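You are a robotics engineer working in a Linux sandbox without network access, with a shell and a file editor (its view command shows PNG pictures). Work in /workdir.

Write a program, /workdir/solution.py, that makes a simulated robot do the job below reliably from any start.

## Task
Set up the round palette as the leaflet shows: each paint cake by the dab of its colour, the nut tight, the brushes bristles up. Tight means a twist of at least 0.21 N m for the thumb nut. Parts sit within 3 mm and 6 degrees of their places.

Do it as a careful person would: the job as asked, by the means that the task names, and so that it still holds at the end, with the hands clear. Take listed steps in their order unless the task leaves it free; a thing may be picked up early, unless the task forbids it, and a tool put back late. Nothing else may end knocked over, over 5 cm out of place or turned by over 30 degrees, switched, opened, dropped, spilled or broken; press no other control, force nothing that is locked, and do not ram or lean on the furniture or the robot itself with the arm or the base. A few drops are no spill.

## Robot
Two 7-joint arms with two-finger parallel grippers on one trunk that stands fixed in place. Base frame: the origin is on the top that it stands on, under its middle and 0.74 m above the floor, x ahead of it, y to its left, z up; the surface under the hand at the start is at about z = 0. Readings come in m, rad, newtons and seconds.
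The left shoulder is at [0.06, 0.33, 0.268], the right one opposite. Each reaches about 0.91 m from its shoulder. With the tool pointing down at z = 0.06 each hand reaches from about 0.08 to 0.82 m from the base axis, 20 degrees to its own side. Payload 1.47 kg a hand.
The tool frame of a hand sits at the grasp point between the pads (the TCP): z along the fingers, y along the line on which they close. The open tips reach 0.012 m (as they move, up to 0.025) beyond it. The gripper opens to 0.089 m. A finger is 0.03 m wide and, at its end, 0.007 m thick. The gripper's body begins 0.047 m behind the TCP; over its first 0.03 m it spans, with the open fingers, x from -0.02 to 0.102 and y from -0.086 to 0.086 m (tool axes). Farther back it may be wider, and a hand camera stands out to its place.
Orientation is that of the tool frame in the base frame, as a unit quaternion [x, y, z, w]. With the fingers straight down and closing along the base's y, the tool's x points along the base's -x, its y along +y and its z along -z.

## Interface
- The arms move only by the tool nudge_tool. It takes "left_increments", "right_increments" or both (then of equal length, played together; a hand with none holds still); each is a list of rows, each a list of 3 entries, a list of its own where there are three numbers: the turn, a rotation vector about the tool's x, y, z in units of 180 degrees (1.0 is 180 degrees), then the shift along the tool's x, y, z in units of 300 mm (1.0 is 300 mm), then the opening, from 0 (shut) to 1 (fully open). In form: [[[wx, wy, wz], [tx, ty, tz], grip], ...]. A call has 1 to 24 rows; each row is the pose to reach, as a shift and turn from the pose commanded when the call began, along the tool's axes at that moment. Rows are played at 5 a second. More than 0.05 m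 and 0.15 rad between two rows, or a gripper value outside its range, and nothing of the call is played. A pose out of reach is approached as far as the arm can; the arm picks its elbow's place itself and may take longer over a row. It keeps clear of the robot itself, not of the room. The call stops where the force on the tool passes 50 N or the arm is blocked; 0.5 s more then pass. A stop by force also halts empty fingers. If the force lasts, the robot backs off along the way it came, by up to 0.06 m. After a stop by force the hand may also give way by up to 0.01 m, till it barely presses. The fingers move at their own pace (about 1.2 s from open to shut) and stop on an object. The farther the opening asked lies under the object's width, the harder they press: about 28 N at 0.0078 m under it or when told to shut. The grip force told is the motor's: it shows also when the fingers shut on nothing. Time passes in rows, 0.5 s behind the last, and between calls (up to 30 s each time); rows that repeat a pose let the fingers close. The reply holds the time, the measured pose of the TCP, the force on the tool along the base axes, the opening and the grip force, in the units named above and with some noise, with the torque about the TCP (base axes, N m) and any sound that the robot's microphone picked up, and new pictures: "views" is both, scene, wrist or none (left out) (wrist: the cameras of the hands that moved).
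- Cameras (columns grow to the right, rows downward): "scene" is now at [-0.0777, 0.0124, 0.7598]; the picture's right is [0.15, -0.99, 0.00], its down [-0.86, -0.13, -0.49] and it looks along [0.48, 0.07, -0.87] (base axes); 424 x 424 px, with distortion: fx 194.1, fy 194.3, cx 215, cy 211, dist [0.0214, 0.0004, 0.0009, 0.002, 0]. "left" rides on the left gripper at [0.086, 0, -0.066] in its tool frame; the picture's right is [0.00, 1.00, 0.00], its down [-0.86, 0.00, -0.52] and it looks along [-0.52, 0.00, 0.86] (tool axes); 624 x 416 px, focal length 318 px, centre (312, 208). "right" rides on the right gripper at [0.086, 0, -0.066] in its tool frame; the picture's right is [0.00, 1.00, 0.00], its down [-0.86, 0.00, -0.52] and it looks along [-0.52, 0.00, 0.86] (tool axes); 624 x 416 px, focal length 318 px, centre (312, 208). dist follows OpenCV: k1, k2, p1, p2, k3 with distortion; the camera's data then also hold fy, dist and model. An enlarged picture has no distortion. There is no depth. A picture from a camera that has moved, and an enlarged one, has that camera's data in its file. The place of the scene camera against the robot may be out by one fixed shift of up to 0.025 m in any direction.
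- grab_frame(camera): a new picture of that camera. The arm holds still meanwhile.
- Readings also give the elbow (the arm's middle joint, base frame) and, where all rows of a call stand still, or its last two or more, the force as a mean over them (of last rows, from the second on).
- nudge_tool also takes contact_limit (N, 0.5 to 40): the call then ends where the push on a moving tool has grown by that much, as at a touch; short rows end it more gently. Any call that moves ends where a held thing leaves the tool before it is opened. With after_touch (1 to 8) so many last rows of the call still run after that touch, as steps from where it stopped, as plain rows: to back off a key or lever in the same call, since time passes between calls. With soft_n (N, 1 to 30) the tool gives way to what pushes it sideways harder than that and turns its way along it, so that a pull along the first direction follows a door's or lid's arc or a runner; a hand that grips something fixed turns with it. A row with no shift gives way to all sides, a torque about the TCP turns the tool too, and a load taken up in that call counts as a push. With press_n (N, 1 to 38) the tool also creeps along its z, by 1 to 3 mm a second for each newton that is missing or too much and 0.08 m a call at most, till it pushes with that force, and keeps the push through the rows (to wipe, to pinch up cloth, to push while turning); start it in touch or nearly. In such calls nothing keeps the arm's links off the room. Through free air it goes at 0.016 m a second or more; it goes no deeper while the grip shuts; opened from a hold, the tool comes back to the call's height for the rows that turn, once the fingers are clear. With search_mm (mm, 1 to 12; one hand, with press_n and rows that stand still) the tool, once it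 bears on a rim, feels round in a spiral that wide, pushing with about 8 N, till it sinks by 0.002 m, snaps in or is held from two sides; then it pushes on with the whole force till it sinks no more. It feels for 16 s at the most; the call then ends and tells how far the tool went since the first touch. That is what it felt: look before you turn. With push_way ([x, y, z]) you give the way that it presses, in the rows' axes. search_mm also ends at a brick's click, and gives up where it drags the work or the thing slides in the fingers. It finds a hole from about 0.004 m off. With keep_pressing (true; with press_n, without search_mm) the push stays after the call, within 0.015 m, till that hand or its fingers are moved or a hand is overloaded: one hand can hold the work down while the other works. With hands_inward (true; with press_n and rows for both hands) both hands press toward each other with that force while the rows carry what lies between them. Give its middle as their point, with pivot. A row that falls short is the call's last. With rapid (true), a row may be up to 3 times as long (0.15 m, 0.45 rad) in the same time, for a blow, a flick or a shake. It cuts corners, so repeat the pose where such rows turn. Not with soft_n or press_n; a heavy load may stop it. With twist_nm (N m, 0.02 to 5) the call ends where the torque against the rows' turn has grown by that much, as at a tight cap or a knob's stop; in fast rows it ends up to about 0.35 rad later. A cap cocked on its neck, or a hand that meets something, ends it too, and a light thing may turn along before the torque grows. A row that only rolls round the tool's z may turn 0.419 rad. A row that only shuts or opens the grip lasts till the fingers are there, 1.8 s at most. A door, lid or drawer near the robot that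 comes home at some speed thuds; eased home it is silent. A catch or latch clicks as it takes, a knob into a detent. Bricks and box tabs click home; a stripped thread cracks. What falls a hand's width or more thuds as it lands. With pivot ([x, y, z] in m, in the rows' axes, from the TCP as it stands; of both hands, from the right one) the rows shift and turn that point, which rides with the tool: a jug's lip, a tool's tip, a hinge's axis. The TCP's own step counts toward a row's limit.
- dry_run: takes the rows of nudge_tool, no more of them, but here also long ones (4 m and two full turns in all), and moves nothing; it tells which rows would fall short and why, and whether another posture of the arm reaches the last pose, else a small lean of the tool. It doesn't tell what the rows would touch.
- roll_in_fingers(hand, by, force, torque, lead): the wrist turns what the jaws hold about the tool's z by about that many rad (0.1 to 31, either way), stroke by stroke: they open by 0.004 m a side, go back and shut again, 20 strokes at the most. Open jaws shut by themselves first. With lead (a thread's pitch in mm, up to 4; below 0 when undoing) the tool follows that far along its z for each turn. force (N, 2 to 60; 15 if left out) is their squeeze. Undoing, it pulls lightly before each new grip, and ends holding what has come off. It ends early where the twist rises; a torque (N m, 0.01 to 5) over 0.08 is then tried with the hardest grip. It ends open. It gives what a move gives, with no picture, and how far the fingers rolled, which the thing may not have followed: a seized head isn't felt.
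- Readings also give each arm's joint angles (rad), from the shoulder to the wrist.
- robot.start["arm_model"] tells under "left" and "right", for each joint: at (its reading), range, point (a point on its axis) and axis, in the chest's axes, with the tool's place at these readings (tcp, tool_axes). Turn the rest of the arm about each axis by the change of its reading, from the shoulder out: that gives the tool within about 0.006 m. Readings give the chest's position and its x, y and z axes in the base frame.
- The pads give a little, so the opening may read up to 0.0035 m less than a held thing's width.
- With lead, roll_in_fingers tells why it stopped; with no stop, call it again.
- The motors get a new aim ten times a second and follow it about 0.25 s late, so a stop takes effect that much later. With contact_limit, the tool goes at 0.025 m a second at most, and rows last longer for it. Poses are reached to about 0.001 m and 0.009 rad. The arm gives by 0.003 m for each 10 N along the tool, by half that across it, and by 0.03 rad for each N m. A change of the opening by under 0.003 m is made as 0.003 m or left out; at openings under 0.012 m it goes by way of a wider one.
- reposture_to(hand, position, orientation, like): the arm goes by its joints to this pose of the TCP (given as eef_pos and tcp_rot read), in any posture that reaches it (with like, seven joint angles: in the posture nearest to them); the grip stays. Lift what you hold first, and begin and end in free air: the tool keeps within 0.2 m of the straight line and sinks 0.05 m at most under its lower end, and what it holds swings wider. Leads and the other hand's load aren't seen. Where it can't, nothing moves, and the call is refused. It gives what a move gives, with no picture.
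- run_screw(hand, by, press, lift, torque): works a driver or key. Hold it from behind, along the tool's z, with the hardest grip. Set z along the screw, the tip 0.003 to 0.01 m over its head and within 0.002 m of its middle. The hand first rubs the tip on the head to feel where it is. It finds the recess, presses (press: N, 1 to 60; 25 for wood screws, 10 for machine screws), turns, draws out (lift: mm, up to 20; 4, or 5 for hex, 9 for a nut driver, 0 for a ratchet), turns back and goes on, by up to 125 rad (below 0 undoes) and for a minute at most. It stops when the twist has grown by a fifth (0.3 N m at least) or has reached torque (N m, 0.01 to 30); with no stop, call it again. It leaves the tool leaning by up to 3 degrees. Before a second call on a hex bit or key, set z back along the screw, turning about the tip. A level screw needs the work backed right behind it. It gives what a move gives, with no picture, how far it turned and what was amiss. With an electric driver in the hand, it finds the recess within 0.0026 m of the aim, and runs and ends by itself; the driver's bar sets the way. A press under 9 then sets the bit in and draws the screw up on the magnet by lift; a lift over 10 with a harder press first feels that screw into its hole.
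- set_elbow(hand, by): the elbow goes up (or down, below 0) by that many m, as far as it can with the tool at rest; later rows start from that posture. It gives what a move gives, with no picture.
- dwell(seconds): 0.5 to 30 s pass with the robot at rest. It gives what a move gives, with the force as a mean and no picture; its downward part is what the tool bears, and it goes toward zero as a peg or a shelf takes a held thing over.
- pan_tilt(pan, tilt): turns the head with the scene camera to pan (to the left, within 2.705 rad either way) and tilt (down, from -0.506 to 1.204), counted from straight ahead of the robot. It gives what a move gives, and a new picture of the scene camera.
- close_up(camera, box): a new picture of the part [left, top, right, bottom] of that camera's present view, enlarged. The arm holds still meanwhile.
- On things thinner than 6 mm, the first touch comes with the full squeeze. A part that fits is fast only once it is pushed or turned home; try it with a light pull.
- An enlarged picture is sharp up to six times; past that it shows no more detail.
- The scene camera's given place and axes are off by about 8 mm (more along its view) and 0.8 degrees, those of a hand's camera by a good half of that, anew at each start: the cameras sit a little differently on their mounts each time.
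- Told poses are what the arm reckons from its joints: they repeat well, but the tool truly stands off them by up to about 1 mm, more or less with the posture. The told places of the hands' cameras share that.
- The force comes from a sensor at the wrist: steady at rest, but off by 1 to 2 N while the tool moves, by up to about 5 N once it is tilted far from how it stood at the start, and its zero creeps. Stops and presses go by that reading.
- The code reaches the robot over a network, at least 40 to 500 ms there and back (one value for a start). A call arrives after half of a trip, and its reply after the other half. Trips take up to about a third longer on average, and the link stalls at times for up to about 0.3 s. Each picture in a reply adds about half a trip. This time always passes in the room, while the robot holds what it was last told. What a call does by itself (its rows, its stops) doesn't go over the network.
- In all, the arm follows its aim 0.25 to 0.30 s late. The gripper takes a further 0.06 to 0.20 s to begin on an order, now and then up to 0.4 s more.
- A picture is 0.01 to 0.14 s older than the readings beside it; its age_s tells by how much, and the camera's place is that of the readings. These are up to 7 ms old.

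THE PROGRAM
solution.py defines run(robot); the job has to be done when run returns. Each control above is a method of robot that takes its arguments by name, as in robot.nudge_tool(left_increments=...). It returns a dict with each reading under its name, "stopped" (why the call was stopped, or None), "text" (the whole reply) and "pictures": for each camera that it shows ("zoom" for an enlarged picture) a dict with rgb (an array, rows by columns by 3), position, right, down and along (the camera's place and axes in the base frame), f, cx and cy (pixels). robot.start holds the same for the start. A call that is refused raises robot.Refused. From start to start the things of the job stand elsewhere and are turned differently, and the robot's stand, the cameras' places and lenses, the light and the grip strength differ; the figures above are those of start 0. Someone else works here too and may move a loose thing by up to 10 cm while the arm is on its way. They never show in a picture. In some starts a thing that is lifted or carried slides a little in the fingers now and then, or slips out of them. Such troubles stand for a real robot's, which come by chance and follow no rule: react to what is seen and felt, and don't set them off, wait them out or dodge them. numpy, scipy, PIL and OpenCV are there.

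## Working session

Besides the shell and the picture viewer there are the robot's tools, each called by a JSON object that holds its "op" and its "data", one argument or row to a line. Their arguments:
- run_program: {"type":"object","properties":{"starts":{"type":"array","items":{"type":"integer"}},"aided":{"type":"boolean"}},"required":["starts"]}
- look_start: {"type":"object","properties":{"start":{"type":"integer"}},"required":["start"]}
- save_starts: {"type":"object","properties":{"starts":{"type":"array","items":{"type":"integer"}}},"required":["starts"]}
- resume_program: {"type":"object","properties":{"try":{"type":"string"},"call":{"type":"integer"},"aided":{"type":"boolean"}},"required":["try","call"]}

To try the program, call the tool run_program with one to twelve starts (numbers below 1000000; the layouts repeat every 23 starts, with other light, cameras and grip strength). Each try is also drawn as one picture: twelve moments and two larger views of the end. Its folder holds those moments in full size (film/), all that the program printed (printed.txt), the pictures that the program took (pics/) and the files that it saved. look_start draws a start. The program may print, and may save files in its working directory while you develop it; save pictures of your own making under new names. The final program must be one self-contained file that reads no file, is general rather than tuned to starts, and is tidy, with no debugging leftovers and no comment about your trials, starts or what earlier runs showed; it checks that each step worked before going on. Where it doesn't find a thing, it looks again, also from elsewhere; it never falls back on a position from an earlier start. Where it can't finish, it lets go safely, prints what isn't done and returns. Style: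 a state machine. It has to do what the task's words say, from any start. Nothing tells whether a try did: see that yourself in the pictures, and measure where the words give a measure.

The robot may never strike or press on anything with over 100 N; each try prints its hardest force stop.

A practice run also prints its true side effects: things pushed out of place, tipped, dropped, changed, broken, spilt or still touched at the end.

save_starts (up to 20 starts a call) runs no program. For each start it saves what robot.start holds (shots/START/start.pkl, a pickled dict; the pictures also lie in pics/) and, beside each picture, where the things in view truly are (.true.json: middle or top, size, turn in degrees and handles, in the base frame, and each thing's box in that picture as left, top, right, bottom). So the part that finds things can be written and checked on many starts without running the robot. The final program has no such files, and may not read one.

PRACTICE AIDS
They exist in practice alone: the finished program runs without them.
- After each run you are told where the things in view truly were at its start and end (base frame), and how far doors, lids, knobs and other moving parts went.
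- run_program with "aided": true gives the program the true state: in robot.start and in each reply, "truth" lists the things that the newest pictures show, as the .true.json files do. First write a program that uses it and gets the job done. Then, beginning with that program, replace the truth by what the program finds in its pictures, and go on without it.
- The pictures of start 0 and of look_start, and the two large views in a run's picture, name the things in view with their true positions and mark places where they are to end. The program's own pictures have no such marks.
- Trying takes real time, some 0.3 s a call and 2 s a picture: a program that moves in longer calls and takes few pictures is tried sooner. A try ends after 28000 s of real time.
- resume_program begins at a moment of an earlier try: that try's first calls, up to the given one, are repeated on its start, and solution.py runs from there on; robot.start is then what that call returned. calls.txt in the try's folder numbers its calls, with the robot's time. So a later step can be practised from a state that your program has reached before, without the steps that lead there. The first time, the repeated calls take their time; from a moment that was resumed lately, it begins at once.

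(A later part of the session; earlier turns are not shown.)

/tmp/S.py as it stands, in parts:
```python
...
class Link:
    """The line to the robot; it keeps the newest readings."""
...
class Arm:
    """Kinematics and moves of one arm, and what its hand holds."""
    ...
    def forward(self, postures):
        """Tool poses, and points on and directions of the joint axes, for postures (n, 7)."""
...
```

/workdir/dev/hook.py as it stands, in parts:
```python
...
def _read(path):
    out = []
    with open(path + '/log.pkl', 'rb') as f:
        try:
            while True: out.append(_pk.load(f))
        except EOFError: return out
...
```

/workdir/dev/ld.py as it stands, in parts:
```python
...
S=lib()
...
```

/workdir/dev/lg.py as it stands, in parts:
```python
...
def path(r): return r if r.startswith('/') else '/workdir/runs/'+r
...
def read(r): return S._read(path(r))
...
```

```bash
cd /workdir; cat src/p9_job.py
```

```text
# ---------------------------------------------------------------------------------------------
# The job
# ---------------------------------------------------------------------------------------------

SURVEY_SPOTS = np.array([(0.32, 0, 0), (0.55, 0.1, 0), (0.12, 0.1, 0),
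                         (0.3, 0.38, 0), (0.55, 0.5, 0), (0.2, 0.68, 0)])       # on the left side
SLIM_OPENING = 0.012
NEARBY = 0.14               # how far from its last place a part is looked for first
STRAY = 0.008               # how far beside its reckoned place a part may go in
GUARD_N, INSERT_N, PULL_N = 5, 8, 3
MISSES = 4                  # setbacks with a part in the hand, after which it is gripped anew
PATIENCE = 20               # setbacks without progress, after which the job is given up
REVIEWS = 3


class State(Enum):
    SURVEY = auto()
    CHOOSE = auto()
    SEARCH = auto()
    APPROACH = auto()
    GRASP = auto()
    CARRY = auto()
    ALIGN = auto()
    INSERT = auto()
    TIGHTEN = auto()
    RELEASE = auto()
    VERIFY = auto()
    SET_DOWN = auto()
    RECOVER = auto()
    REVIEW = auto()
    FINISH = auto()
    DONE = auto()


class Job:
    """The state machine. Each state is the method of its name, which returns the next state."""

    def __init__(self, robot):
        link = Link(robot)
        self.room = Room([Arm(link, side) for side in ("left", "right")])
        self.eyes = Eyes(link, self.room)
        self.slots = leaflet_slots()
        self.room.parts = [Part(slot.kind, slot.colour) for slot in self.slots if not slot.screwed]
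        self.arm = self.room.arms[0]    # the arm at work
        self.slot = self.part = None    # the step in hand
        self.surveyed = False
        self.progress = 0               # the most slots that have been filled so far
        self.setbacks = 0               # since the last progress
        self.misses = 0                 # setbacks since the part was gripped
        self.reviews = 0

    def run(self):
        state = State.SURVEY
        while state is not State.DONE:
            state = self.step(state)

    def step(self, state):
        try:
            return getattr(self, state.name.lower())()
        except Setback as setback:
            print(f"{state.name.lower()}: {setback}")
            return State.RECOVER

    # -- helpers ------------------------------------------------------------------------------

    def tool_for(self, pose):
        """The tool pose, nearest to the present one, that has the part at pose."""
        arm = self.arm
        return matched(self.part.kind, pose, arm.aim @ arm.hold) @ inverse(arm.hold)

    def over_seat(self, height):
        return self.tool_for(self.room.dish @ self.slot.pose @ frame(height * UP))

    def gap_to_seat(self):
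        return (self.arm.pose @ self.arm.hold)[2, 3] - self.slot.pose[2, 3]

    def move(self, goal, **options):
        """A straight move that nothing should stop."""
        stopped = self.arm.glide(goal, **options)
        if stopped:
            raise Setback(f"the {self.arm.side} hand was stopped: {stopped}")

    def tour(self, arm, spots, distance):
        """Views of those of the spots that the arm can get over, one by one."""
        self.arm, views = arm, []
        arm.set_opening(SLIM_OPENING)
        for spot in spots:
            earlier = [view for view in views if norm(view.middle - spot) < 0.1]
            with suppress(NoWay):
                views.append(self.eyes.look_at(arm, spot, distance, earlier=earlier))
                yield views[-1]

    def sweep(self, arm):
        return self.tour(arm, SURVEY_SPOTS * [1, arm.outward, 1], 0.48)

    def search_views(self):
        """Views round the part's last place, then of the dish, then all over the table."""
        room = self.room
        for pose in (self.part.pose, room.dish):
            if pose is not None:
                spot = pose[:3, 3] * [1, 1, 0]
                arm = min(room.arms, key=lambda arm: norm(arm.shoulder - spot) - 0.1 * (arm is self.arm))
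                yield from self.tour(arm, [spot, spot], 0.36)
        for arm in (self.arm, room.other(self.arm)):
            yield from self.sweep(arm)

    def sight_part(self):
        """Looks at the part under the open hand. Returns the tool pose that grips it."""
        part, expected = self.part, self.part.pose[:3, 3]
        self.eyes.notice([self.eyes.snap(self.arm)], NEARBY, expected)
        if not part.merit or norm(part.pose[:3, 3] - expected) > 0.015:
            raise Setback(f"the {part} is not where it was")
        return self.tool_for(part.pose)

    def line_up_with_holes(self, view):
        """Lays the brush's slot through its holes in the two plates, as these sit now."""
        hole = PLATE_HOLES[norm(PLATE_HOLES[:, :2] - self.slot.pose[:2, 3]).argmin()]
        lower, upper = (slot for slot in self.slots if slot.kind is PLATE)
        seat = self.eyes.seat_of(view, upper.part, upper)
        if seat is not None:
            upper.part.seat = seat
        bottom, top = (apply(slot.part.seat, hole[None])[0] for slot in (lower, upper))
        axis = unit(top - bottom)
        self.slot.pose = aligned(frame(bottom + axis * (BRUSH.height - PLATE.height) / 2), axis)

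    def check_load(self):
        if not self.arm.is_gripping():
            raise Setback(f"the {self.part} has left the fingers")

    def lower(self):
        """Lowers the part in its slot until it touches."""
        axis = (self.room.dish @ self.slot.pose)[:3, 2]
        self.arm.glide(moved(self.arm.aim, -axis * (self.gap_to_seat() + 0.006)),
                       stride=0.01, contact_limit=INSERT_N)

    def is_home(self):
        """Whether the part is far enough in to be let go; the nut has to stand a light pull."""
        self.check_load()
        gap = self.gap_to_seat()
        if norm(self.arm.pose[:2, 3] - self.over_seat(gap)[:2, 3]) > STRAY:
            raise Setback(f"the {self.part} has slid past its place")
        if self.part.kind is not NUT or gap > NUT.drop:
            return gap <= self.part.kind.drop
        self.arm.press_down(GUARD_N)
        if self.arm.rise(0.004, stride=0.0015, contact_limit=PULL_N) and self.gap_to_seat() < gap + 0.001:
            return True
        self.lower()
        return False

    def let_go(self):
        """Opens the fingers just enough; the part stays where it is."""
        arm, part = self.arm, self.part
        part.pose = arm.pose @ arm.hold
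        arm.set_opening(2 * part.kind.radius + RELEASE_PLAY)
        arm.load = None

    def put_down(self):
        """Lowers the load until it touches whatever is below, and lets go."""
        self.arm.rise(-self.arm.lowest() - 0.003, stride=0.02, contact_limit=GUARD_N)
        self.let_go()
        self.part.lose()

    def back_off(self):
        """Gets the hand up into free air; a load that is gone or stuck is given up."""
        arm = self.arm
        if arm.load and (not arm.is_gripping() or arm.rise(0.015, stride=0.005, contact_limit=INSERT_N)):
            self.let_go()
            self.part.lose()
        if not arm.load and arm.is_gripping():
            arm.set_opening(arm.opening + RELEASE_PLAY)
        if arm.lowest() < CRUISE + BRUSH.height:
            arm.rise(max(CRUISE - arm.lowest(), 0.02), stride=0.02, contact_limit=2 * INSERT_N)

    def enter(self, slot, seat):
        """Notes that the part sits in that slot, at seat."""
        self.part.seat, slot.part = seat, self.part
        self.room.place_dish(self.room.dish)
        self.room.shunned, self.misses = [], 0
        filled = sum(slot.part is not None for slot in self.slots)
        if filled > self.progress:
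            self.progress, self.setbacks = filled, 0

    def strike(self, part):
        """Notes that a part is not in its place after all."""
        part.lose()
        for slot in self.slots:
            if slot.part is part:
                slot.part = None

    # -- states -------------------------------------------------------------------------------

    def survey(self):
        """Charts the table, calibrates both cameras on the dish and finds the parts."""
        room, eyes = self.room, self.eyes
        arms = sorted(room.arms, key=lambda arm: arm.outward * arm.pose[1, 3])
        views = [view for arm in arms for view in self.sweep(arm)]
        if not eyes.spot_dish(views):
            raise Setback("the dish is not to be seen")
        eyes.chart(views)
        for self.arm in reversed(arms):
            views.append(eyes.calibrate(self.arm))
        table = eyes.chart(views)
        eyes.notice(views, 0.4)
        room.clutter = clutter(*table, room.solids())
        self.surveyed = True
        return State.CHOOSE

    def choose(self):
        """Takes up the leaflet's next step."""
        self.slot = next((slot for slot in self.slots if slot.part is None), None)
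        if self.slot is None:
            return State.REVIEW
        if self.slot.screwed:
            self.part = self.slots[self.slots.index(self.slot) - 1].part
            return State.TIGHTEN
        self.part = min(filter(self.slot.is_for, self.room.loose()),
                        key=lambda part: (part.merit > 0, part.attempts))
        return State.APPROACH if self.part.merit else State.SEARCH

    def search(self):
        """Looks for a part that is lost; it may turn out to sit in its place."""
        part, tried = self.part, []
        for view in self.search_views():
            self.eyes.notice([view], 0.4)
            if not part.merit:
                with suppress(NoWay):
                    self.eyes.seek(view, part, tried)
            if part.merit:
                seat = inverse(self.room.dish) @ part.pose
                for slot in self.slots:
                    if slot.part is None and part.seat is None and slot.is_for(part) and slot.holds(seat):
                        self.enter(slot, matched(part.kind, seat, slot.pose))
                return State.CHOOSE
        raise Setback(f"the {part} is not to be found")

    def approach(self):
        """Brings an open hand over the part and looks whether it is still there."""
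        room, part, kind = self.room, self.part, self.part.kind
        part.attempts += 1
        choice = (choose_grip(room, part, fitting_holds(kind), partial(place_ways, room, part, self.slot), self.arm)
                  or choose_grip(room, part, spare_holds(kind), partial(lay_ways, room, part), self.arm))
        if choice is None:
            part.lose()
            raise Setback(f"no hand can take the {part}")
        self.arm, self.arm.hold, picks = choice
        room.make_way_for(self.arm)
        self.arm.set_opening(2 * kind.radius + FINGER_PLAY)
        room.travel_by_any(self.arm, picks)
        self.move(moved(self.sight_part(), min(lift_for(kind, part.pose), 0.05) * UP))
        return State.GRASP

    def grasp(self):
        """Goes down to the part, grips it and lifts it."""
        arm, part, width = self.arm, self.part, 2 * self.part.kind.radius
        goal = self.sight_part()
        self.room.shun(arm, goal)
        if self.room.finger_room(goal[None], arm.opening, part)[0] < 0.001:
            raise Setback(f"there is no room for the fingers at the {part}")
        if norm(goal[:2, 3] - arm.aim[:2, 3]) > 0.001:
            self.move(moved(goal, (arm.aim[2, 3] - goal[2, 3]) * UP))
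        stopped = arm.glide(goal, contact_limit=GUARD_N) and arm.pose[2, 3] > goal[2, 3] + 0.002
        if not stopped:
            arm.set_opening(width - SQUEEZE)
        if stopped or not arm.is_gripping() or arm.opening > width + 0.003:
            part.lose()
            raise Setback(f"the fingers have not got the {part}")
        arm.load, self.misses = part, 0
        self.move(moved(goal, lift_for(part.kind, part.pose) * UP), stride=0.02)
        self.check_load()
        return State.CARRY

    def carry(self):
        """Takes the part over its slot. A hand with a brush cannot see the dish from there."""
        arm, part = self.arm, self.part
        if part.kind is BRUSH or self.misses:
            view = self.eyes.view_dish(arm)
            self.eyes.measure_hold(view)
            if part.kind is BRUSH:
                self.line_up_with_holes(view)
        ways = place_ways(self.room, part, self.slot, arm, arm.hold)
        if not ways:
            return State.SET_DOWN
        self.room.travel_by_any(arm, ways)
        self.check_load()
        return State.ALIGN

    def align(self):
        """Measures the part in the fingers against the dish, from high up and from just above."""
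        arm, eyes, kind = self.arm, self.eyes, self.part.kind
        side_view = eyes.view_from_aside(arm) if kind is BRUSH else None
        view = eyes.snap(arm)
        if kind is BRUSH:
            unmoved = side_view is None or eyes.register(side_view)
        else:
            unmoved = eyes.follow_dish(view)
        eyes.measure_hold(view, side_view)
        if not unmoved and not self.misses:
            raise Setback("the dish is not where it was")
        if not self.room.descents(arm, self.over_seat(0)[None], self.slot.rise,
                                  2 * kind.radius + RELEASE_PLAY, self.part):
            raise Setback(f"as the {self.part} sits in the fingers, they have no room")
        self.move(self.over_seat(self.slot.mouth + 0.012), stride=0.02, contact_limit=INSERT_N)
        if kind is not BRUSH:
            view = eyes.snap(arm)
            eyes.measure_hold(view)
            eyes.follow_dish(view)
        return State.INSERT

    def insert(self):
        """Lowers the part until it touches; if that is too early, presses and feels for the hole."""
        arm, part = self.arm, self.part
        self.move(self.over_seat(self.slot.mouth + 0.005), stride=0.01, contact_limit=INSERT_N)
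        self.lower()
        feel = {"search_mm": 4}
        aids = {BRUSH: [{}, {}, {}], NUT: [feel]}.get(part.kind, [{}, {}, feel, {}])
        while not self.is_home():
            gap = self.gap_to_seat()
            if not aids:
                self.room.shun(arm, self.over_seat(0))
                raise Setback(f"the {part} stopped {gap * 1000:.1f} mm over its seat")
            arm.press_down(INSERT_N, **aids.pop(0))
            if part.kind.drop < self.gap_to_seat() < gap - 0.003:
                self.lower()
        if self.gap_to_seat() < -0.004:
            raise Setback(f"the {part} has met nothing at its seat")
        return State.RELEASE

    def tighten(self):
        """Grips the nut from straight above and screws it down until it takes the twist."""
        room, nut, hold = self.room, self.part, hold_for(NUT, NUT.grips[0])
        if self.misses:
            self.eyes.view_dish(self.arm)
        if not place_ways(room, nut, self.slot, self.arm, hold):
            self.arm = room.other(self.arm)
        arm, arm.hold = self.arm, hold
        room.make_way_for(arm)
        arm.set_opening(2 * NUT.radius + RELEASE_PLAY)
        room.travel_by_any(arm, place_ways(room, nut, self.slot, arm, hold))
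        if not self.eyes.follow_dish(self.eyes.snap(arm)) and not self.misses:
            raise Setback("the dish is not where it was")
        for _ in range(6):
            self.move(self.over_seat(max(nut.seat[2, 3] - self.slot.pose[2, 3], 0)), contact_limit=GUARD_N)
            stopped = arm.roll(20, force=15, torque=TIGHTENING_NM, lead=THREAD_PITCH_MM)["stopped"]
            nut.seat[2, 3] = self.slot.pose[2, 3] + self.gap_to_seat()
            if stopped and "torque" in stopped and self.gap_to_seat() < SEAT_SHIFT:
                return State.RELEASE
        self.strike(nut)
        raise Setback("the nut does not get tight")

    def release(self):
        self.let_go()
        self.part.pose = self.room.dish @ self.slot.pose
        self.move(self.over_seat(self.slot.rise), stride=0.02)
        return State.VERIFY

    def verify(self):
        """Looks whether the part sits in its slot, from other sides if need be."""
        eyes, part, slot = self.eyes, self.part, self.slot
        views = [] if part.kind is BRUSH else [eyes.snap(self.arm)]
        seat = eyes.seat_of(views[0], part, slot) if views and eyes.follow_dish(views[0]) else None
        outward = unit(self.room.dish[:3, :3] @ slot.pose[:3, 3] * [1, 1, 0])
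        while seat is None and len(views) < 3:
            views.append(eyes.view_dish(self.arm, 0.15, views, [unit(outward + UP)]))
            seat = eyes.seat_of(views[-1], part, slot)
        if seat is None:
            self.strike(part)
            raise Setback(f"the {part} does not sit in its place")
        self.enter(slot, seat)
        return State.CHOOSE

    def set_down(self):
        """Lays the load on a free spot, so that it can be gripped anew."""
        self.room.travel_by_any(self.arm, lay_ways(self.room, self.part, self.arm, self.arm.hold))
        self.put_down()
        return State.RECOVER

    def recover(self):
        """Gets the hand clear after a setback and decides where to go on."""
        self.setbacks += 1
        self.misses += 1
        if self.setbacks > PATIENCE:
            return State.FINISH
        self.back_off()
        if not self.surveyed:
            return State.SURVEY
        if self.arm.load:
            return State.CARRY if self.misses < MISSES else State.SET_DOWN
        return State.CHOOSE

    def review(self):
        """Looks whether the cakes and brushes, which nothing fastens, are all still in place."""
        if self.reviews == REVIEWS:
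            return State.FINISH
        self.reviews += 1
        self.arm.set_opening(SLIM_OPENING)
        doubtful, views = [slot for slot in self.slots if slot.kind in (CAKE, BRUSH)], []
        while doubtful and len(views) < 5:
            outward = unit(self.room.dish[:3, :3] @ doubtful[0].pose[:3, 3] * [1, 1, 0])
            views.append(self.eyes.view_dish(self.arm, 0.15, views, [unit(outward + UP)] if views else []))
            doubtful = [slot for slot in doubtful if self.eyes.seat_of(views[-1], slot.part, slot) is None]
        for slot in doubtful:
            print(f"review: the {slot} does not sit in its place")
            self.strike(slot.part)
        return State.CHOOSE if doubtful else State.FINISH

    def finish(self):
        """Lets go, takes the hands clear and tells what is not done."""
        try:
            if self.arm.load:
                self.put_down()
            self.back_off()
            for arm in (self.arm, self.room.other(self.arm)):
                self.room.park(arm)
        except Setback as setback:
            print(f"finish: {setback}")
        missing = [f"{slot} (tight)" if slot.screwed else str(slot) for slot in self.slots if slot.part is None]
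        print("not in place: " + ", ".join(missing) if missing else "the palette is set up")
        return State.DONE


def run(robot):
    Job(robot).run()
```

```bash
cd /workdir; cat dev/hook.py dev/lg.py dev/build.sh dev/ends.py; ls runs
```

```text
# ---- development hooks (not part of the final program)
import pickle as _pk, time as _tm, os as _os
_OPT = dict(resume=None, stop_after=None)
try: _OPT.update(eval(open('/workdir/dev/opt.txt').read()))
except FileNotFoundError: pass
class _Rec:
    def __init__(s, robot):
        s.r = robot; s.start = robot.start; s.Refused = robot.Refused; s.n = 0; s.f = open('log.pkl', 'wb'); s.t = robot.start.get('time_s', 0)
        s.put('start', s.slim(robot.start))
    def slim(s, r):
        r = dict(r)
        if r.get('pictures'): r['pictures'] = {k: {**v, 'rgb': None} for k, v in r['pictures'].items()}
        return r
    def put(s, *a): _pk.dump(a, s.f); s.f.flush()
    def __getattr__(s, name):
        def call(**kw):
            s.n += 1
            try: r = getattr(s.r, name)(**kw)
            except s.r.Refused as e:
                s.put('refused', s.n, name, kw, str(e)); raise
            s.t = r.get('time_s', s.t)
            s.put('call', s.n, name, kw, s.slim(r)); return r
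        return call
def _freeze(job):
    link = job.eyes.link; robot = link.robot; pics = link.readings.pop('pictures', None); link.robot = None
    class P(_pk.Pickler):
        def persistent_id(s, o):
            if isinstance(o, Kind): return ('kind', KINDS.index(o))
            if isinstance(o, Solid) and o in UNSURVEYED: return ('uns', UNSURVEYED.index(o))
            if isinstance(o, type) and globals().get(o.__name__) is o and o.__module__ == __name__: return ('cls', o.__name__)
    import io; b = io.BytesIO(); P(b).dump(job); link.robot = robot
    return b.getvalue()
def _thaw(data, robot):
    import io
    class U(_pk.Unpickler):
        def persistent_load(s, p): return KINDS[p[1]] if p[0] == 'kind' else UNSURVEYED[p[1]] if p[0] == 'uns' else globals()[p[1]]
    job = U(io.BytesIO(data)).load(); job.eyes.link.robot = robot
    for a in job.room.arms: a.__dict__.setdefault('mount_shifts', []); a.column = COLUMN + [*a.shoulder[:2], 0, 0]
    return job
def _read(path):
    out = []
    with open(path + '/log.pkl', 'rb') as f:
        try:
            while True: out.append(_pk.load(f))
        except EOFError: return out
def run(robot):
    rec = _Rec(robot); state = State.SURVEY
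    if _OPT['resume']:
        path, n = _OPT['resume']
        e = [e for e in _read(path) if e[0] == 'state' and e[1] == n][0]
        job = _thaw(e[3], rec); state = State[e[2]]; rec.n = n
    else: job = Job(rec)
    t0 = _tm.time()
    while state is not State.DONE:
        rec.put('state', rec.n, state.name, _freeze(job), str(job.slot), rec.t, _tm.time() - t0)
        if _OPT['stop_after'] is not None and sum(s.part is not None for s in job.slots) >= _OPT['stop_after'] and job.surveyed: break
        if job.setbacks >= _OPT.get('setbacks', 5): print('DEV STOP'); break
        state = job.step(state)
    print('calls', rec.n, 'sim', round(rec.t), 'real', round(_tm.time() - t0), 'cpu', round(_tm.process_time()))
if _OPT.get('drops'):
    _grasp = Job.grasp; _seen = []; _plan = []
    def _dropping(self):
        if not _plan:
            g = np.random.default_rng(int(abs(self.room.dish[0, 3]) * 1e7))
            _plan.extend([-1, *g.choice(12, _OPT['drops'][0], replace=False)])
            for n, p in zip((12 + 2 * g.integers(2), 13, 15, 17 + g.integers(4)), _OPT['drops'][1:]):
                if g.random() < p: _plan.append(n)
        out = _grasp(self); n = self.slots.index(self.slot)
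        if n in _plan and n not in _seen:
            _seen.append(n); arm = self.arm; g = arm.grip
            arm.set_opening(2 * self.part.kind.radius + 0.006); arm.set_opening(g)
            print('DROP', self.part); self.check_load()
        return out
    Job.grasp = _dropping
# log tools: python3 dev/lg.py RUN [from [to]]
import sys; sys.path[:0]=['/workdir/dev']
from ld import *
import re
exec(open('/workdir/dev/hook.py').read().split('def run(robot)')[0],S.__dict__)
def path(r): return r if r.startswith('/') else '/workdir/runs/'+r
import functools
@functools.cache
def read(r): return S._read(path(r))
import functools
@functools.cache
def picfiles(r):
    ns=[e[1] for e in read(r) if e[0]=='call' and e[2]=='grab_frame']
    fs=sorted(glob.glob(path(r)+'/pics/*.png'),key=lambda f:int(f.split('/')[-1].split('_')[0]))
    return dict(zip(ns,fs[len(fs)-len(ns):]))
def withpics(r,n,rep):
    rep=dict(rep)
    if rep.get('pictures'):
        rep['pictures']={k:{**v,'rgb':cv2.imread(picfiles(r)[n])[...,::-1]} for k,v in rep['pictures'].items()}
    return rep
class Replay:
    class Refused(Exception): pass
    def __init__(s,r,L,n):
        s.r=r; s.q=[e for e in L if e[0] in('call','refused') and e[1]>n]; s.start=L[0][1]
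    def __getattr__(s,name):
        def call(**kw):
            e=s.q.pop(0); assert e[2]==name,(e[1],e[2],name)
            s.n=e[1]
            if e[0]=='refused': raise s.Refused(e[4])
            return withpics(s.r,e[1],e[4])
        return call
def job_at(r,n,L=None,name=None):
    L=L or read(r); e=[e for e in L if e[0]=='state' and e[1]<=n and name in(None,e[2])][-1]
    return S._thaw(e[3],Replay(r,L,e[1])),S.State[e[2]]
def view_at(r,n,L=None):
    """the job as it stood at the picture of call n, and that view"""
    L=L or read(r); e=[e for e in L if e[0]=='state' and e[1]<n][-1]
    job=S._thaw(e[3],None); link=job.eyes.link
    for c in L:
        if c[0]=='call' and e[1]<c[1]<n: link.readings.update(c[4])
    link.robot=Replay(r,L,n-1); side=link.robot.q[0][3]['camera']
    v=job.eyes.snap([a for a in job.room.arms if a.side==side][0]); v.truth=link.readings.get('truth'); return job,v
def show(r,a=0,b=10**9):
    for e in read(r):
        if e[0]=='start' or not a<=e[1]<=b: continue
        if e[0]=='state': print(f'-- {e[2]} {e[4]} t={e[5]:.0f}')
        elif e[0]=='refused': print(e[1],e[2],'REFUSED',e[4][:150])
        else:
            kw,rep=e[3],e[4]; h=kw.get('hand') or kw.get('camera') or ('left' if 'left_increments' in kw else 'right')
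            if e[2]=='grab_frame': print(e[1],'pic',h); continue
            rows=kw.get(h+'_increments'); o={k:(np.round(v,3).tolist()) for k,v in kw.items() if k not in('hand','position','orientation','like',h+'_increments')}
            print(e[1],e[2][:5],h[0],f'{len(rows)}r g{rows[-1][2]*88.8:.1f}' if rows else '',o or '',np.round(np.array(rep[h+'_eef_pos'])*1000,1).tolist(),'F',rep[h+'_wrist_force'],'w',rep[h+'_width'],rep[h+'_gripper_force'],re.sub(r'\(.*?hand\)','',rep['stopped'] or '')[:70])
def overlay(v,items,crop=None,scale=1):
    im=np.clip(v.image,0,255).astype(np.uint8)
    x0,y0,x1,y1=crop or (0,0,*v.size); im=cv2.resize(im[y0:y1,x0:x1],None,fx=scale,fy=scale,interpolation=cv2.INTER_CUBIC)
    for outline,pose,solids in items:
        t=S.trace(v,outline,pose,0,solids)
        if t:
            for p,s,e in zip(v.pixels(S.apply(pose,t.points)),t.sharp,abs(t.misfit(pose))):
                q=(p-[x0,y0]+.5)*scale-.5; cv2.circle(im,tuple(map(int,q.round())),1,(0,255,0) if s and e<1.2 else (255,0,0) if s else (0,0,255),-1)
    return im

def setbacks(r):
    """(first call, last call, state, slot) of the states that ended in a setback"""
    st=[e for e in read(r) if e[0]=='state']
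    return [(a[1]+1,b[1],a[2],a[4]) for a,b in zip(st,st[1:]) if b[2]=='RECOVER']
def pics_in(r,a,b): return [e[1] for e in read(r) if e[0]=='call' and e[2]=='grab_frame' and a<=e[1]<=b]
def save(ims,cols=None,name='m'):
    h=max(i.shape[0] for i in ims); w=max(i.shape[1] for i in ims); cols=cols or len(ims)
    ims=[np.pad(np.clip(i,0,255).astype(np.uint8),((0,h-i.shape[0]),(0,w-i.shape[1]),(0,0))) for i in ims]; ims+=[ims[0]*0]*(-len(ims)%cols)
    cv2.imwrite(f'/workdir/pics/{name}.png',np.vstack([np.hstack(ims[k:k+cols]) for k in range(0,len(ims),cols)])[...,::-1])
if __name__=='__main__': show(sys.argv[1],*map(int,sys.argv[2:]))
#!/bin/bash
# concatenates the parts (and optional extra files) into solution.py
cd /workdir; cat src/p*.py "$@" > solution.py
# montage of the last picture of each run:  ends.py RUNPREFIX
import sys; sys.path[:0]=['/workdir/dev']
from lg import *
ims=[]
for d in sorted(glob.glob(f'/workdir/runs/{sys.argv[1]}_*'),key=lambda d:int(d.split('start')[1])):
    fs=sorted(glob.glob(d+'/pics/*.png'),key=lambda f:int(f.split('/')[-1].split('_')[0]))
    im=cv2.imread(fs[-int(sys.argv[2]) if len(sys.argv)>2 else -1])[:360,112:512,::-1].copy()
    cv2.putText(im,d.split('start')[1],(5,25),0,.8,(255,255,0),2); ims.append(im)
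save(ims,4)
002_start1
003_start0
004_start0
005_start0
006_start0
007_start0
008_start0
009_start0
010_start0
011_start0
011_start10
011_start4
012_start1
012_start11
012_start2
012_start3
012_start5
012_start6
012_start7
012_start8
012_start9
013_start0
013_start1
013_start3
014_start3
015_start0
015_start1
015_start2
015_start3
016_start0
016_start1
016_start3
016_start5
017_start3
018_start2
018_start4
018_start6
018_start7
018_start8
018_start9
019_start0
019_start1
019_start10
019_start2
019_start3
019_start6
019_start7
019_start8
019_start9
020_start1
021_start1
022_start23
022_start24
022_start26
022_start27
022_start28
022_start31
022_start32
022_start34
023_start23
023_start34
024_start0
024_start1
024_start10
024_start11
024_start2
024_start3
024_start4
024_start5
024_start6
024_start8
025_start46
025_start47
025_start48
025_start49
025_start50
025_start51
025_start52
025_start53
025_start54
025_start55
025_start56
025_start57
```

```bash
cd /workdir; python3 dev/lg.py 025_start52 285 345 | cut -c1-260; cat runs/025_start52/printed.txt | head -30
```

```text
285 nudge l 1r g46.8 {'contact_limit': 16} [310.8, 375.5, 166.9] F [0.3, 0.2, -0.2] w 0.0464 0.0 
-- CHOOSE brown paint cake t=497
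-- SEARCH brown paint cake t=497
286 nudge l 1r g12.0  [310.8, 375.5, 166.7] F [0.3, 0.2, -0.1] w 0.0115 0.0 
287 repos l   [340.0, 285.9, 258.7] F [0.5, -0.1, 0.4] w 0.0115 0.0 
288 pic left
289 repos l   [349.9, 377.4, 132.4] F [0.5, 0.0, 0.4] w 0.0115 0.0 
290 pic left
291 repos l   [320.0, 367.6, 132.1] F [0.2, -0.1, 0.0] w 0.0115 0.1 
292 pic left
293 repos l   [306.7, 408.6, 132.3] F [0.5, -0.4, -0.1] w 0.0115 0.0 
294 pic left
-- CHOOSE brown paint cake t=513
-- APPROACH brown paint cake t=513
295 nudge l 1r g51.8  [306.7, 408.5, 132.2] F [0.6, -0.3, -0.1] w 0.0517 0.0 
296 repos l   [420.0, 420.5, 199.9] F [-0.4, -0.6, 0.0] w 0.0517 0.0 
297 repos l   [329.2, 392.2, 155.6] F [0.4, -0.5, -0.2] w 0.0517 0.0 
298 pic left
299 nudge l 2r g51.8  [329.5, 391.8, 91.1] F [0.5, 0.0, 0.3] w 0.0517 0.0 
-- GRASP brown paint cake t=527
300 pic left
301 nudge l 2r g51.8 {'contact_limit': 5} [329.2, 392.0, 41.1] F [0.3, -0.1, 0.3] w 0.0517 0.1 
302 nudge l 1r g27.8  [329.2, 392.2, 41.2] F [-0.3, 0.1, 1.4] w 0.0376 25.2 
303 nudge l 6r g27.8  [329.3, 392.0, 155.5] F [-0.2, -0.1, -0.2] w 0.0376 25.3 
-- CARRY brown paint cake t=534
-- SET_DOWN brown paint cake t=534
304 reposture_to REFUSED it found no way there; nothing moved
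305 reposture_to REFUSED it found no way there; nothing moved
306 reposture_to REFUSED it found no way there; nothing moved
307 reposture_to REFUSED it found no way there; nothing moved
308 repos l   [432.8, 389.5, 205.4] F [-0.6, -0.1, -0.8] w 0.0376 24.7 
309 reposture_to REFUSED it found no way there; nothing moved
310 reposture_to REFUSED it found no way there; nothing moved
-- RECOVER brown paint cake t=538
311 nudge l 3r g27.8 {'contact_limit': 8} [433.1, 389.9, 219.7] F [-0.4, -0.3, -0.6] w 0.0376 25.1 
312 nudge l 1r g27.8 {'contact_limit': 16} [432.8, 389.8, 239.8] F [-0.5, -0.4, -0.4] w 0.0376 25.0 
-- CARRY brown paint cake t=542
313 reposture_to REFUSED it found no way there; nothing moved
314 reposture_to REFUSED it found no way there; nothing moved
315 reposture_to REFUSED it found no way there; nothing moved
316 reposture_to REFUSED it found no way there; nothing moved
317 reposture_to REFUSED it found no way there; nothing moved
318 reposture_to REFUSED it found no way there; nothing moved
-- RECOVER brown paint cake t=542
319 nudge l 3r g27.8 {'contact_limit': 8} [433.0, 389.7, 255.2] F [-0.5, -0.1, -0.5] w 0.0376 25.2 
320 nudge l 2r g27.8 {'contact_limit': 16} [432.8, 389.6, 274.8] F [-0.2, -0.5, -0.6] w 0.0376 25.4 
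-- CARRY brown paint cake t=547
321 reposture_to REFUSED it found no way there; nothing moved
322 reposture_to REFUSED it found no way there; nothing moved
323 reposture_to REFUSED it found no way there; nothing moved
324 reposture_to REFUSED it found no way there; nothing moved
325 reposture_to REFUSED it found no way there; nothing moved
326 reposture_to REFUSED it found no way there; nothing moved
-- RECOVER brown paint cake t=547
327 nudge l 4r g27.8 {'contact_limit': 8} [433.7, 390.2, 289.8] F [-0.7, -0.6, -0.4] w 0.0376 25.1 
328 nudge l 2r g27.8 {'contact_limit': 16} [432.5, 389.6, 310.0] F [-0.5, -0.1, -0.5] w 0.0376 24.9 
-- CARRY brown paint cake t=552
329 reposture_to REFUSED it found no way there; nothing moved
330 reposture_to REFUSED it found no way there; nothing moved
331 reposture_to REFUSED it found no way there; nothing moved
332 reposture_to REFUSED it found no way there; nothing moved
333 reposture_to REFUSED it found no way there; nothing moved
334 reposture_to REFUSED it found no way there; nothing moved
-- RECOVER brown paint cake t=552
335 nudge l 4r g27.8 {'contact_limit': 8} [432.9, 389.2, 324.8] F [-0.6, -0.4, -0.7] w 0.0376 24.8 
-- SET_DOWN brown paint cake t=556
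336 reposture_to REFUSED it found no way there; nothing moved
337 reposture_to REFUSED it found no way there; nothing moved
338 repos l   [489.0, 373.9, 392.3] F [-0.8, -0.6, -0.4] w 0.0376 25.2 
339 reposture_to REFUSED it found no way there; nothing moved
340 reposture_to REFUSED it found no way there; nothing moved
341 reposture_to REFUSED it found no way there; nothing moved
342 reposture_to REFUSED it found no way there; nothing moved
-- RECOVER brown paint cake t=558
343 nudge l 4r g27.8 {'contact_limit': 8} [489.2, 373.5, 407.4] F [-1.0, -0.8, -0.3] w 0.0376 25.0 
-- SET_DOWN brown paint cake t=560
DROP grey paint cake
grasp: the grey paint cake has left the fingers
DROP brown paint cake
grasp: the brown paint cake has left the fingers
set_down: the left arm cannot get to where it is wanted
carry: the left arm cannot get to where it is wanted
carry: the left arm cannot get to where it is wanted
carry: the left arm cannot get to where it is wanted
set_down: the left arm cannot get to where it is wanted
DEV STOP
calls 343 sim 560 real 754 cpu 65
```

```bash
cd /workdir; cat > /tmp/a.py <<'E'
import sys; sys.path[:0]=['/workdir/dev']
from lg import *
np.set_printoptions(precision=2,suppress=True,linewidth=200)
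tot=0
for d in sorted(glob.glob('/workdir/runs/02[45]_*')):
    L=read(d); rd=dict(L[0][1]); job=None
    for e in L:
        if e[0]=='state': st=e
        if e[0]=='call':
            rd.update(e[4]); tot+=e[2]=='reposture_to'
        if e[0]=='refused':
            kw=e[3]; h=kw.get('hand')
            if e[2]!='reposture_to': print(d[-11:],e[1],e[2],e[4]); continue
            print(d[-11:],e[1],st[2],h[0],'w',rd[h+'_width'],np.array(rd[h+'_eef_pos']),'->',np.array(kw['position']),np.array(rd[h+'_joint angles']),'d',np.array(kw['like'])-np.array(rd[h+'_joint angles']),e[4][-60:])
print(tot)
E
python3 /tmp/a.py
```

```text
024_start10 339 APPROACH l w 0.0693 [0.23 0.66 0.37] -> [0.1  0.44 0.46] [-0.25 -0.47 -0.64  1.98 -0.27  1.55 -1.88] d [ 1.35 -0.76  0.56  0.05 -0.11  1.08  2.11] it found no way there; nothing moved
/024_start2 437 SEARCH l w 0.0121 [0.1  0.04 0.14] -> [0.08 0.1  0.08] [ 0.82 -0.41  0.01  2.87  1.04  1.13 -2.37] d [-0.08  0.03  0.01  0.19  0.04 -0.07 -0.24] it found no way there; nothing moved
/024_start2 570 SEARCH r w 0.0117 [-0.21 -0.34  0.28] -> [ 0.04 -0.33  0.53] [-1.86  0.3  -1.4   1.89  0.12  2.09  2.9 ] d [ 0.66 -0.98  1.26 -0.11 -0.1   0.79  0.09] it found no way there; nothing moved
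/024_start2 705 SEARCH l w 0.0121 [0.03 0.15 0.47] -> [0.02 0.25 0.47] [ 0.52 -0.86  0.24  1.95  0.55  2.27  1.15] d [-1.01 -0.29 -0.22  0.01 -0.28  0.42 -0.42] it found no way there; nothing moved
/024_start4 297 CARRY r w 0.0376 [ 0.09 -0.01  0.26] -> [0.21 0.06 0.32] [ 2.12 -0.87 -0.22  2.76  2.25 -0.58  0.05] d [-0.61  0.12 -0.07 -0.   -0.88  0.75 -0.12] it found no way there; nothing moved
/024_start4 298 CARRY r w 0.0376 [ 0.09 -0.01  0.26] -> [0.19 0.05 0.36] [ 2.12 -0.87 -0.22  2.76  2.25 -0.58  0.05] d [-0.49 -0.04 -0.03  0.04 -0.74  0.61 -0.08] it found no way there; nothing moved
/024_start4 299 CARRY r w 0.0376 [ 0.09 -0.01  0.26] -> [0.22 0.06 0.3 ] [ 2.12 -0.87 -0.22  2.76  2.25 -0.58  0.05] d [-0.61  0.17 -0.03  0.   -0.84  0.67 -0.07] it found no way there; nothing moved
/024_start8 409 CARRY r w 0.012 [ 0.34 -0.3   0.14] -> [ 0.35 -0.16  0.17] [ 1.71  0.43 -1.66  2.32  0.3   1.46  2.77] d [-0.35 -0.68  0.72  0.04 -0.23 -0.25  0.06] it found no way there; nothing moved
/024_start8 410 CARRY r w 0.012 [ 0.34 -0.3   0.14] -> [ 0.38 -0.16  0.22] [ 1.71  0.43 -1.66  2.32  0.3   1.46  2.77] d [-0.4  -0.51  0.7  -0.21 -0.09 -0.   -0.37] it found no way there; nothing moved
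025_start48 401 CARRY l w 0.0213 [0.11 0.08 0.15] -> [ 0.2  -0.07  0.39] [ 2.31 -0.79 -0.6   2.84  2.31 -0.68  0.74] d [-0.6  -0.05  0.22 -0.17 -0.82  0.74  0.63] it found no way there; nothing moved
025_start49 452 APPROACH l w 0.0408 [0.39 0.38 0.13] -> [0.36 0.41 0.15] [-0.13 -0.3   0.04  2.64 -0.17  0.84  1.92] d [ 0.17 -0.44 -0.12  0.46  1.86 -0.85 -3.66] it found no way there; nothing moved
025_start49 455 APPROACH l w 0.0408 [0.39 0.38 0.15] -> [0.36 0.41 0.15] [-0.13 -0.34  0.04  2.61 -0.16  0.91  1.9 ] d [ 0.16 -0.39 -0.12  0.49  1.85 -0.92 -3.65] it found no way there; nothing moved
025_start49 458 APPROACH l w 0.0408 [0.39 0.38 0.17] -> [0.36 0.41 0.15] [-0.13 -0.38  0.04  2.58 -0.15  0.98  1.89] d [ 0.16 -0.36 -0.12  0.52  1.84 -0.99 -3.64] it found no way there; nothing moved
025_start49 461 APPROACH l w 0.0408 [0.39 0.38 0.19] -> [0.36 0.41 0.15] [-0.12 -0.41  0.04  2.54 -0.14  1.04  1.87] d [ 0.16 -0.33 -0.12  0.56  1.83 -1.05 -3.62] it found no way there; nothing moved
025_start50 328 CARRY r w 0.0377 [ 0.09 -0.02  0.26] -> [0.21 0.06 0.32] [ 2.15 -0.89 -0.24  2.77  2.24 -0.59  0.07] d [-0.61  0.12 -0.06  0.   -0.89  0.75 -0.12] it found no way there; nothing moved
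025_start50 329 CARRY r w 0.0377 [ 0.09 -0.02  0.26] -> [0.18 0.05 0.36] [ 2.15 -0.89 -0.24  2.77  2.24 -0.59  0.07] d [-0.51 -0.04 -0.02  0.04 -0.73  0.61 -0.09] it found no way there; nothing moved
025_start50 330 CARRY r w 0.0377 [ 0.09 -0.02  0.26] -> [0.22 0.06 0.3 ] [ 2.15 -0.89 -0.24  2.77  2.24 -0.59  0.07] d [-0.63  0.18 -0.02  0.   -0.84  0.68 -0.08] it found no way there; nothing moved
025_start50 879 SEARCH l w 0.0115 [-0.13  0.09  0.15] -> [-0.12  0.01  0.17] [ 2.48 -0.06  0.28  2.51 -0.73  1.35  2.56] d [-0.14  0.   -0.34 -0.24  0.38 -0.09 -3.24] it found no way there; nothing moved
025_start50 880 SEARCH l w 0.0115 [-0.13  0.09  0.15] -> [-0.14 -0.09  0.11] [ 2.48 -0.06  0.28  2.51 -0.73  1.35  2.56] d [-0.15  0.92 -0.54 -1.26  0.58  0.56 -0.02] it found no way there; nothing moved
025_start52 304 SET_DOWN l w 0.0376 [0.33 0.39 0.16] -> [0.5  0.41 0.24] [ 0.5  -0.47 -0.4   2.68  2.54 -0.62 -2.27] d [-0.26  0.03  0.06 -0.02 -0.89  0.71 -0.1 ] it found no way there; nothing moved
025_start52 305 SET_DOWN l w 0.0376 [0.33 0.39 0.16] -> [0.5  0.41 0.24] [ 0.5  -0.47 -0.4   2.68  2.54 -0.62 -2.27] d [-0.26  0.03  0.06 -0.02 -0.89  0.71 -0.1 ] it found no way there; nothing moved
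025_start52 306 SET_DOWN l w 0.0376 [0.33 0.39 0.16] -> [0.43 0.43 0.17] [ 0.5  -0.47 -0.4   2.68  2.54 -0.62 -2.27] d [-0.15 -0.08 -0.12  0.14 -0.78  0.58  0.98] it found no way there; nothing moved
025_start52 307 SET_DOWN l w 0.0376 [0.33 0.39 0.16] -> [0.43 0.43 0.17] [ 0.5  -0.47 -0.4   2.68  2.54 -0.62 -2.27] d [-0.15 -0.08 -0.12  0.14 -0.78  0.58  0.98] it found no way there; nothing moved
025_start52 309 SET_DOWN l w 0.0376 [0.43 0.39 0.21] -> [0.48 0.3  0.23] [ 0.22 -0.57 -0.17  2.81  1.91 -0.1  -1.19] d [-0.02  0.06  0.07 -0.06 -0.58  0.32  0.95] it found no way there; nothing moved
025_start52 310 SET_DOWN l w 0.0376 [0.43 0.39 0.21] -> [0.48 0.3  0.24] [ 0.22 -0.57 -0.17  2.81  1.91 -0.1  -1.19] d [-0.02  0.07  0.06 -0.06 -0.55  0.32  0.91] it found no way there; nothing moved
025_start52 313 CARRY l w 0.0376 [0.43 0.39 0.24] -> [0.53 0.27 0.27] [ 0.67 -0.73 -0.51  2.72  1.94 -0.42 -1.32] d [-0.39  0.35  0.24 -0.16 -0.56  0.89 -0.56] it found no way there; nothing moved
025_start52 314 CARRY l w 0.0376 [0.43 0.39 0.24] -> [0.59 0.27 0.34] [ 0.67 -0.73 -0.51  2.72  1.94 -0.42 -1.32] d [-0.24  0.45  0.14 -0.38 -0.54  0.85 -0.51] it found no way there; nothing moved
025_start52 315 CARRY l w 0.0376 [0.43 0.39 0.24] -> [0.57 0.3  0.4 ] [ 0.67 -0.73 -0.51  2.72  1.94 -0.42 -1.32] d [-0.15  0.26  0.04 -0.34 -0.48  0.77 -0.39] it found no way there; nothing moved
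025_start52 316 CARRY l w 0.0376 [0.43 0.39 0.24] -> [0.52 0.31 0.35] [ 0.67 -0.73 -0.51  2.72  1.94 -0.42 -1.32] d [-0.15  0.12  0.12 -0.11 -0.7   0.52  0.64] it found no way there; nothing moved
025_start52 317 CARRY l w 0.0376 [0.43 0.39 0.24] -> [0.52 0.3  0.35] [ 0.67 -0.73 -0.51  2.72  1.94 -0.42 -1.32] d [-0.13  0.11  0.12 -0.1  -0.7   0.53  0.48] it found no way there; nothing moved
025_start52 318 CARRY l w 0.0376 [0.43 0.39 0.24] -> [0.52 0.29 0.35] [ 0.67 -0.73 -0.51  2.72  1.94 -0.42 -1.32] d [-0.14  0.09  0.13 -0.08 -0.73  0.54  0.36] it found no way there; nothing moved
025_start52 321 CARRY l w 0.0376 [0.43 0.39 0.27] -> [0.46 0.21 0.36] [ 0.8  -0.8  -0.56  2.61  2.05 -0.58 -1.46] d [-0.11 -0.    0.08  0.08 -1.2   0.96 -0.54] it found no way there; nothing moved
025_start52 322 CARRY l w 0.0376 [0.43 0.39 0.27] -> [0.5  0.3  0.37] [ 0.8  -0.8  -0.56  2.61  2.05 -0.58 -1.46] d [-0.21  0.06  0.19  0.05 -0.68  0.58  0.06] it found no way there; nothing moved
025_start52 323 CARRY l w 0.0376 [0.43 0.39 0.27] -> [0.51 0.29 0.37] [ 0.8  -0.8  -0.56  2.61  2.05 -0.58 -1.46] d [-0.09  0.06  0.12  0.02 -0.61  0.51  0.12] it found no way there; nothing moved
025_start52 324 CARRY l w 0.0376 [0.43 0.39 0.27] -> [0.46 0.3  0.3 ] [ 0.8  -0.8  -0.56  2.61  2.05 -0.58 -1.46] d [-0.49 -0.02  0.3   0.23 -0.47  0.83 -0.3 ] it found no way there; nothing moved
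025_start52 325 CARRY l w 0.0376 [0.43 0.39 0.27] -> [0.55 0.34 0.39] [ 0.8  -0.8  -0.56  2.61  2.05 -0.58 -1.46] d [-0.4   0.28  0.16 -0.15 -0.52  0.85 -0.36] it found no way there; nothing moved
025_start52 326 CARRY l w 0.0376 [0.43 0.39 0.27] -> [0.46 0.33 0.38] [ 0.8  -0.8  -0.56  2.61  2.05 -0.58 -1.46] d [-0.54 -0.11  0.19  0.16 -0.65  0.97 -0.19] it found no way there; nothing moved
025_start52 329 CARRY l w 0.0376 [0.43 0.39 0.31] -> [0.55 0.27 0.41] [ 0.88 -0.83 -0.57  2.5   2.12 -0.71 -1.55] d [-0.14  0.25  0.12 -0.06 -0.71  0.71  0.86] it found no way there; nothing moved
025_start52 330 CARRY l w 0.0376 [0.43 0.39 0.31] -> [0.54 0.26 0.42] [ 0.88 -0.83 -0.57  2.5   2.12 -0.71 -1.55] d [-0.03  0.16  0.01 -0.05 -0.69  0.76  0.85] it found no way there; nothing moved
025_start52 331 CARRY l w 0.0376 [0.43 0.39 0.31] -> [0.54 0.28 0.4 ] [ 0.88 -0.83 -0.57  2.5   2.12 -0.71 -1.55] d [-0.13  0.19  0.11  0.   -0.7   0.67  1.09] it found no way there; nothing moved
025_start52 332 CARRY l w 0.0376 [0.43 0.39 0.31] -> [0.56 0.36 0.47] [ 0.88 -0.83 -0.57  2.5   2.12 -0.71 -1.55] d [-0.26  0.21  0.07 -0.16 -0.46  0.76 -0.25] it found no way there; nothing moved
025_start52 333 CARRY l w 0.0376 [0.43 0.39 0.31] -> [0.51 0.34 0.38] [ 0.88 -0.83 -0.57  2.5   2.12 -0.71 -1.55] d [-0.05 -0.03 -0.01  0.11 -0.62  0.49 -0.42] it found no way there; nothing moved
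025_start52 334 CARRY l w 0.0376 [0.43 0.39 0.31] -> [0.53 0.35 0.45] [ 0.88 -0.83 -0.57  2.5   2.12 -0.71 -1.55] d [-0.21  0.11  0.12 -0.05 -0.57  0.58  0.66] it found no way there; nothing moved
025_start52 336 SET_DOWN l w 0.0376 [0.43 0.39 0.32] -> [0.52 0.41 0.46] [ 0.91 -0.84 -0.57  2.45  2.15 -0.75 -1.58] d [-0.25  0.01  0.02  0.03 -0.76  0.62  0.77] it found no way there; nothing moved
025_start52 337 SET_DOWN l w 0.0376 [0.43 0.39 0.32] -> [0.52 0.41 0.46] [ 0.91 -0.84 -0.57  2.45  2.15 -0.75 -1.58] d [-0.25  0.01  0.02  0.03 -0.76  0.62  0.77] it found no way there; nothing moved
025_start52 339 SET_DOWN l w 0.0376 [0.49 0.37 0.39] -> [0.46 0.26 0.34] [ 0.67 -0.86 -0.46  2.6   1.66 -0.27 -1.76] d [-0.36  0.07  0.18  0.13 -0.69  0.77 -0.28] it found no way there; nothing moved
025_start52 340 SET_DOWN l w 0.0376 [0.49 0.37 0.39] -> [0.46 0.26 0.34] [ 0.67 -0.86 -0.46  2.6   1.66 -0.27 -1.76] d [-0.35  0.07  0.18  0.13 -0.7   0.76 -0.27] it found no way there; nothing moved
025_start52 341 SET_DOWN l w 0.0376 [0.49 0.37 0.39] -> [0.35 0.32 0.16] [ 0.67 -0.86 -0.46  2.6   1.66 -0.27 -1.76] d [-0.99  0.19  0.59  0.28 -1.07  1.16  0.13] it found no way there; nothing moved
025_start52 342 SET_DOWN l w 0.0376 [0.49 0.37 0.39] -> [0.35 0.32 0.16] [ 0.67 -0.86 -0.46  2.6   1.66 -0.27 -1.76] d [-0.99  0.19  0.59  0.28 -1.07  1.16  0.13] it found no way there; nothing moved
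025_start53 492 SEARCH r w 0.0116 [ 0.27 -0.49  0.38] -> [ 0.05 -0.3   0.44] [-0.17 -0.67 -0.59  2.14  0.16  1.76 -1.87] d [ 1.41 -0.66  0.56  0.01 -0.05  0.47 -0.49] it found no way there; nothing moved
025_start53 794 SEARCH r w 0.0116 [-0.16 -0.06  0.08] -> [-0.14 -0.    0.08] [ 2.45  0.43  0.12  2.05 -0.48  1.5   2.82] d [-0.19  0.21 -0.12 -0.36  0.28  0.19  0.13] it found no way there; nothing moved
025_start53 883 SEARCH l w 0.0121 [0.03 0.21 0.36] -> [0.07 0.11 0.15] [ 1.6  -1.04 -0.06  2.39  0.14  1.99 -1.87] d [-0.95  0.27  0.04  0.69  0.73 -0.68 -0.45] it found no way there; nothing moved
025_start54 460 SEARCH r w 0.0115 [-0.2   0.06  0.16] -> [-0.11  0.07  0.08] [ 2.3   0.36  0.06  1.77 -0.4   1.43  2.5 ] d [ 0.13  0.64 -0.82 -0.47  0.85  0.54  0.36] it found no way there; nothing moved
025_start54 730 SEARCH l w 0.0115 [0.12 0.09 0.1 ] -> [0.07 0.09 0.08] [ 0.79 -0.39  0.    2.93  0.84  1.   -2.21] d [-0.01 -0.    0.01  0.14  0.27  0.04 -0.4 ] it found no way there; nothing moved
025_start54 896 SEARCH r w 0.0115 [ 0.07 -0.09  0.28] -> [ 0.07 -0.09  0.08] [ 0.73 -1.02 -0.07  2.84  0.8   1.59 -1.91] d [ 0.07  0.61  0.09  0.24  0.34 -0.55 -0.68] it found no way there; nothing moved
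025_start56 415 APPROACH l w 0.0693 [0.23 0.66 0.37] -> [0.1  0.43 0.46] [-0.25 -0.47 -0.64  1.98 -0.27  1.55 -1.88] d [ 1.35 -0.76  0.56  0.05 -0.11  1.08  2.11] it found no way there; nothing moved
5326
```

```bash
cd /workdir; cat > /tmp/a.py <<'E'
import sys; sys.path[:0]=['/workdir/dev']
from lg import *
import pickle
np.set_printoptions(precision=2,suppress=True,linewidth=200)
rows=[]
for d in sorted(glob.glob('/workdir/runs/02[245]_*')):
    L=S._read(d); rd=dict(L[0][1]); 
    class R: start=L[0][1]
    link=S.Link(R); arms={s:S.Arm(link,s) for s in('left','right')}
    for e in L:
        if e[0] in('call','refused') and e[2]=='reposture_to':
            kw=e[3]; h=kw['hand']; a=arms[h]
            q0=np.array(rd[h+'_joint angles']); q1=np.array(kw['like'])
            T=a.forward(np.linspace(q0,q1,15))[0]; up=T[:,2,:3]
            ang=lambda u,v: np.arccos(np.clip(u@v,-1,1))
            got=np.array(e[4][h+'_joint angles']) if e[0]=='call' else q1
            rows.append(dict(run=d[-11:],n=e[1],ref=e[0]=='refused',load=rd[h+'_gripper_force']>5,q0=q0,q1=q1,tilt=ang(up[0],up[-1]),mx=ang(up,up[0]).max(),mxe=np.minimum(ang(up,up[0]),ang(up,up[-1])).max(),dq=abs(got-q1).max(),dt=(e[4]['time_s']-rd['time_s']) if e[0]=='call' else 0, zmax=T[:,2,2].max()))
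        if e[0]=='call': rd.update(e[4])
pickle.dump(rows,open('/tmp/rows.pkl','wb'))
ld=[r for r in rows if r['load']]
print(len(rows),len(ld))
for j in (1,5):
    for name,rs in(('load',ld),('free',[r for r in rows if not r['load']])):
        c=[r for r in rs if r['q0'][j]*r['q1'][j]<0]; print(j,name,'cross',len(c),sum(r['ref'] for r in c))
for lo,hi in zip([0,.1,.2,.3,.4,.5,.6,.8,1],[.1,.2,.3,.4,.5,.6,.8,1,4]):
    c=[r for r in ld if lo<=r['mx']<hi]; print(lo,hi,len(c),sum(r['ref'] for r in c))
print([ (round(r['tilt'],2),round(r['mx'],2)) for r in ld if r['ref']])
print(np.percentile([r['dq'] for r in rows if not r['ref']],[50,90,99,100]))
E
python3 /tmp/a.py | sed 's/np.float64//g'
```

```text
6391 1248
1 load cross 259 2
1 free cross 1419 2
5 load cross 32 28
5 free cross 45 4
0 0.1 561 0
0.1 0.2 74 0
0.2 0.3 120 2
0.3 0.4 150 1
0.4 0.5 95 5
0.5 0.6 107 11
0.6 0.8 101 16
0.8 1 31 4
1 4 9 1
[((0.51), (0.51)), ((0.58), (0.58)), ((0.59), (0.59)), ((0.53), (0.53)), ((0.49), (0.49)), ((0.63), (0.63)), ((0.84), (0.84)), ((0.6), (0.6)), ((0.61), (0.61)), ((0.55), (0.55)), ((0.61), (0.61)), ((0.61), (0.61)), ((0.61), (0.61)), ((0.61), (0.61)), ((0.43), (0.43)), ((0.43), (0.43)), ((0.66), (0.66)), ((0.73), (0.73)), ((0.69), (0.69)), ((0.26), (0.27)), ((0.26), (0.27)), ((0.31), (0.31)), ((1.14), (1.14)), ((0.57), (0.57)), ((0.48), (0.48)), ((0.61), (0.61)), ((0.73), (0.73)), ((0.71), (0.71)), ((0.43), (0.43)), ((0.54), (0.54)), ((0.55), (0.55)), ((0.76), (0.76)), ((0.83), (0.83)), ((0.51), (0.51)), ((0.57), (0.57)), ((0.57), (0.57)), ((0.76), (0.76)), ((0.76), (0.76)), ((0.87), (0.87)), ((0.87), (0.87))]
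[0.02 0.08 0.22 4.05]
```

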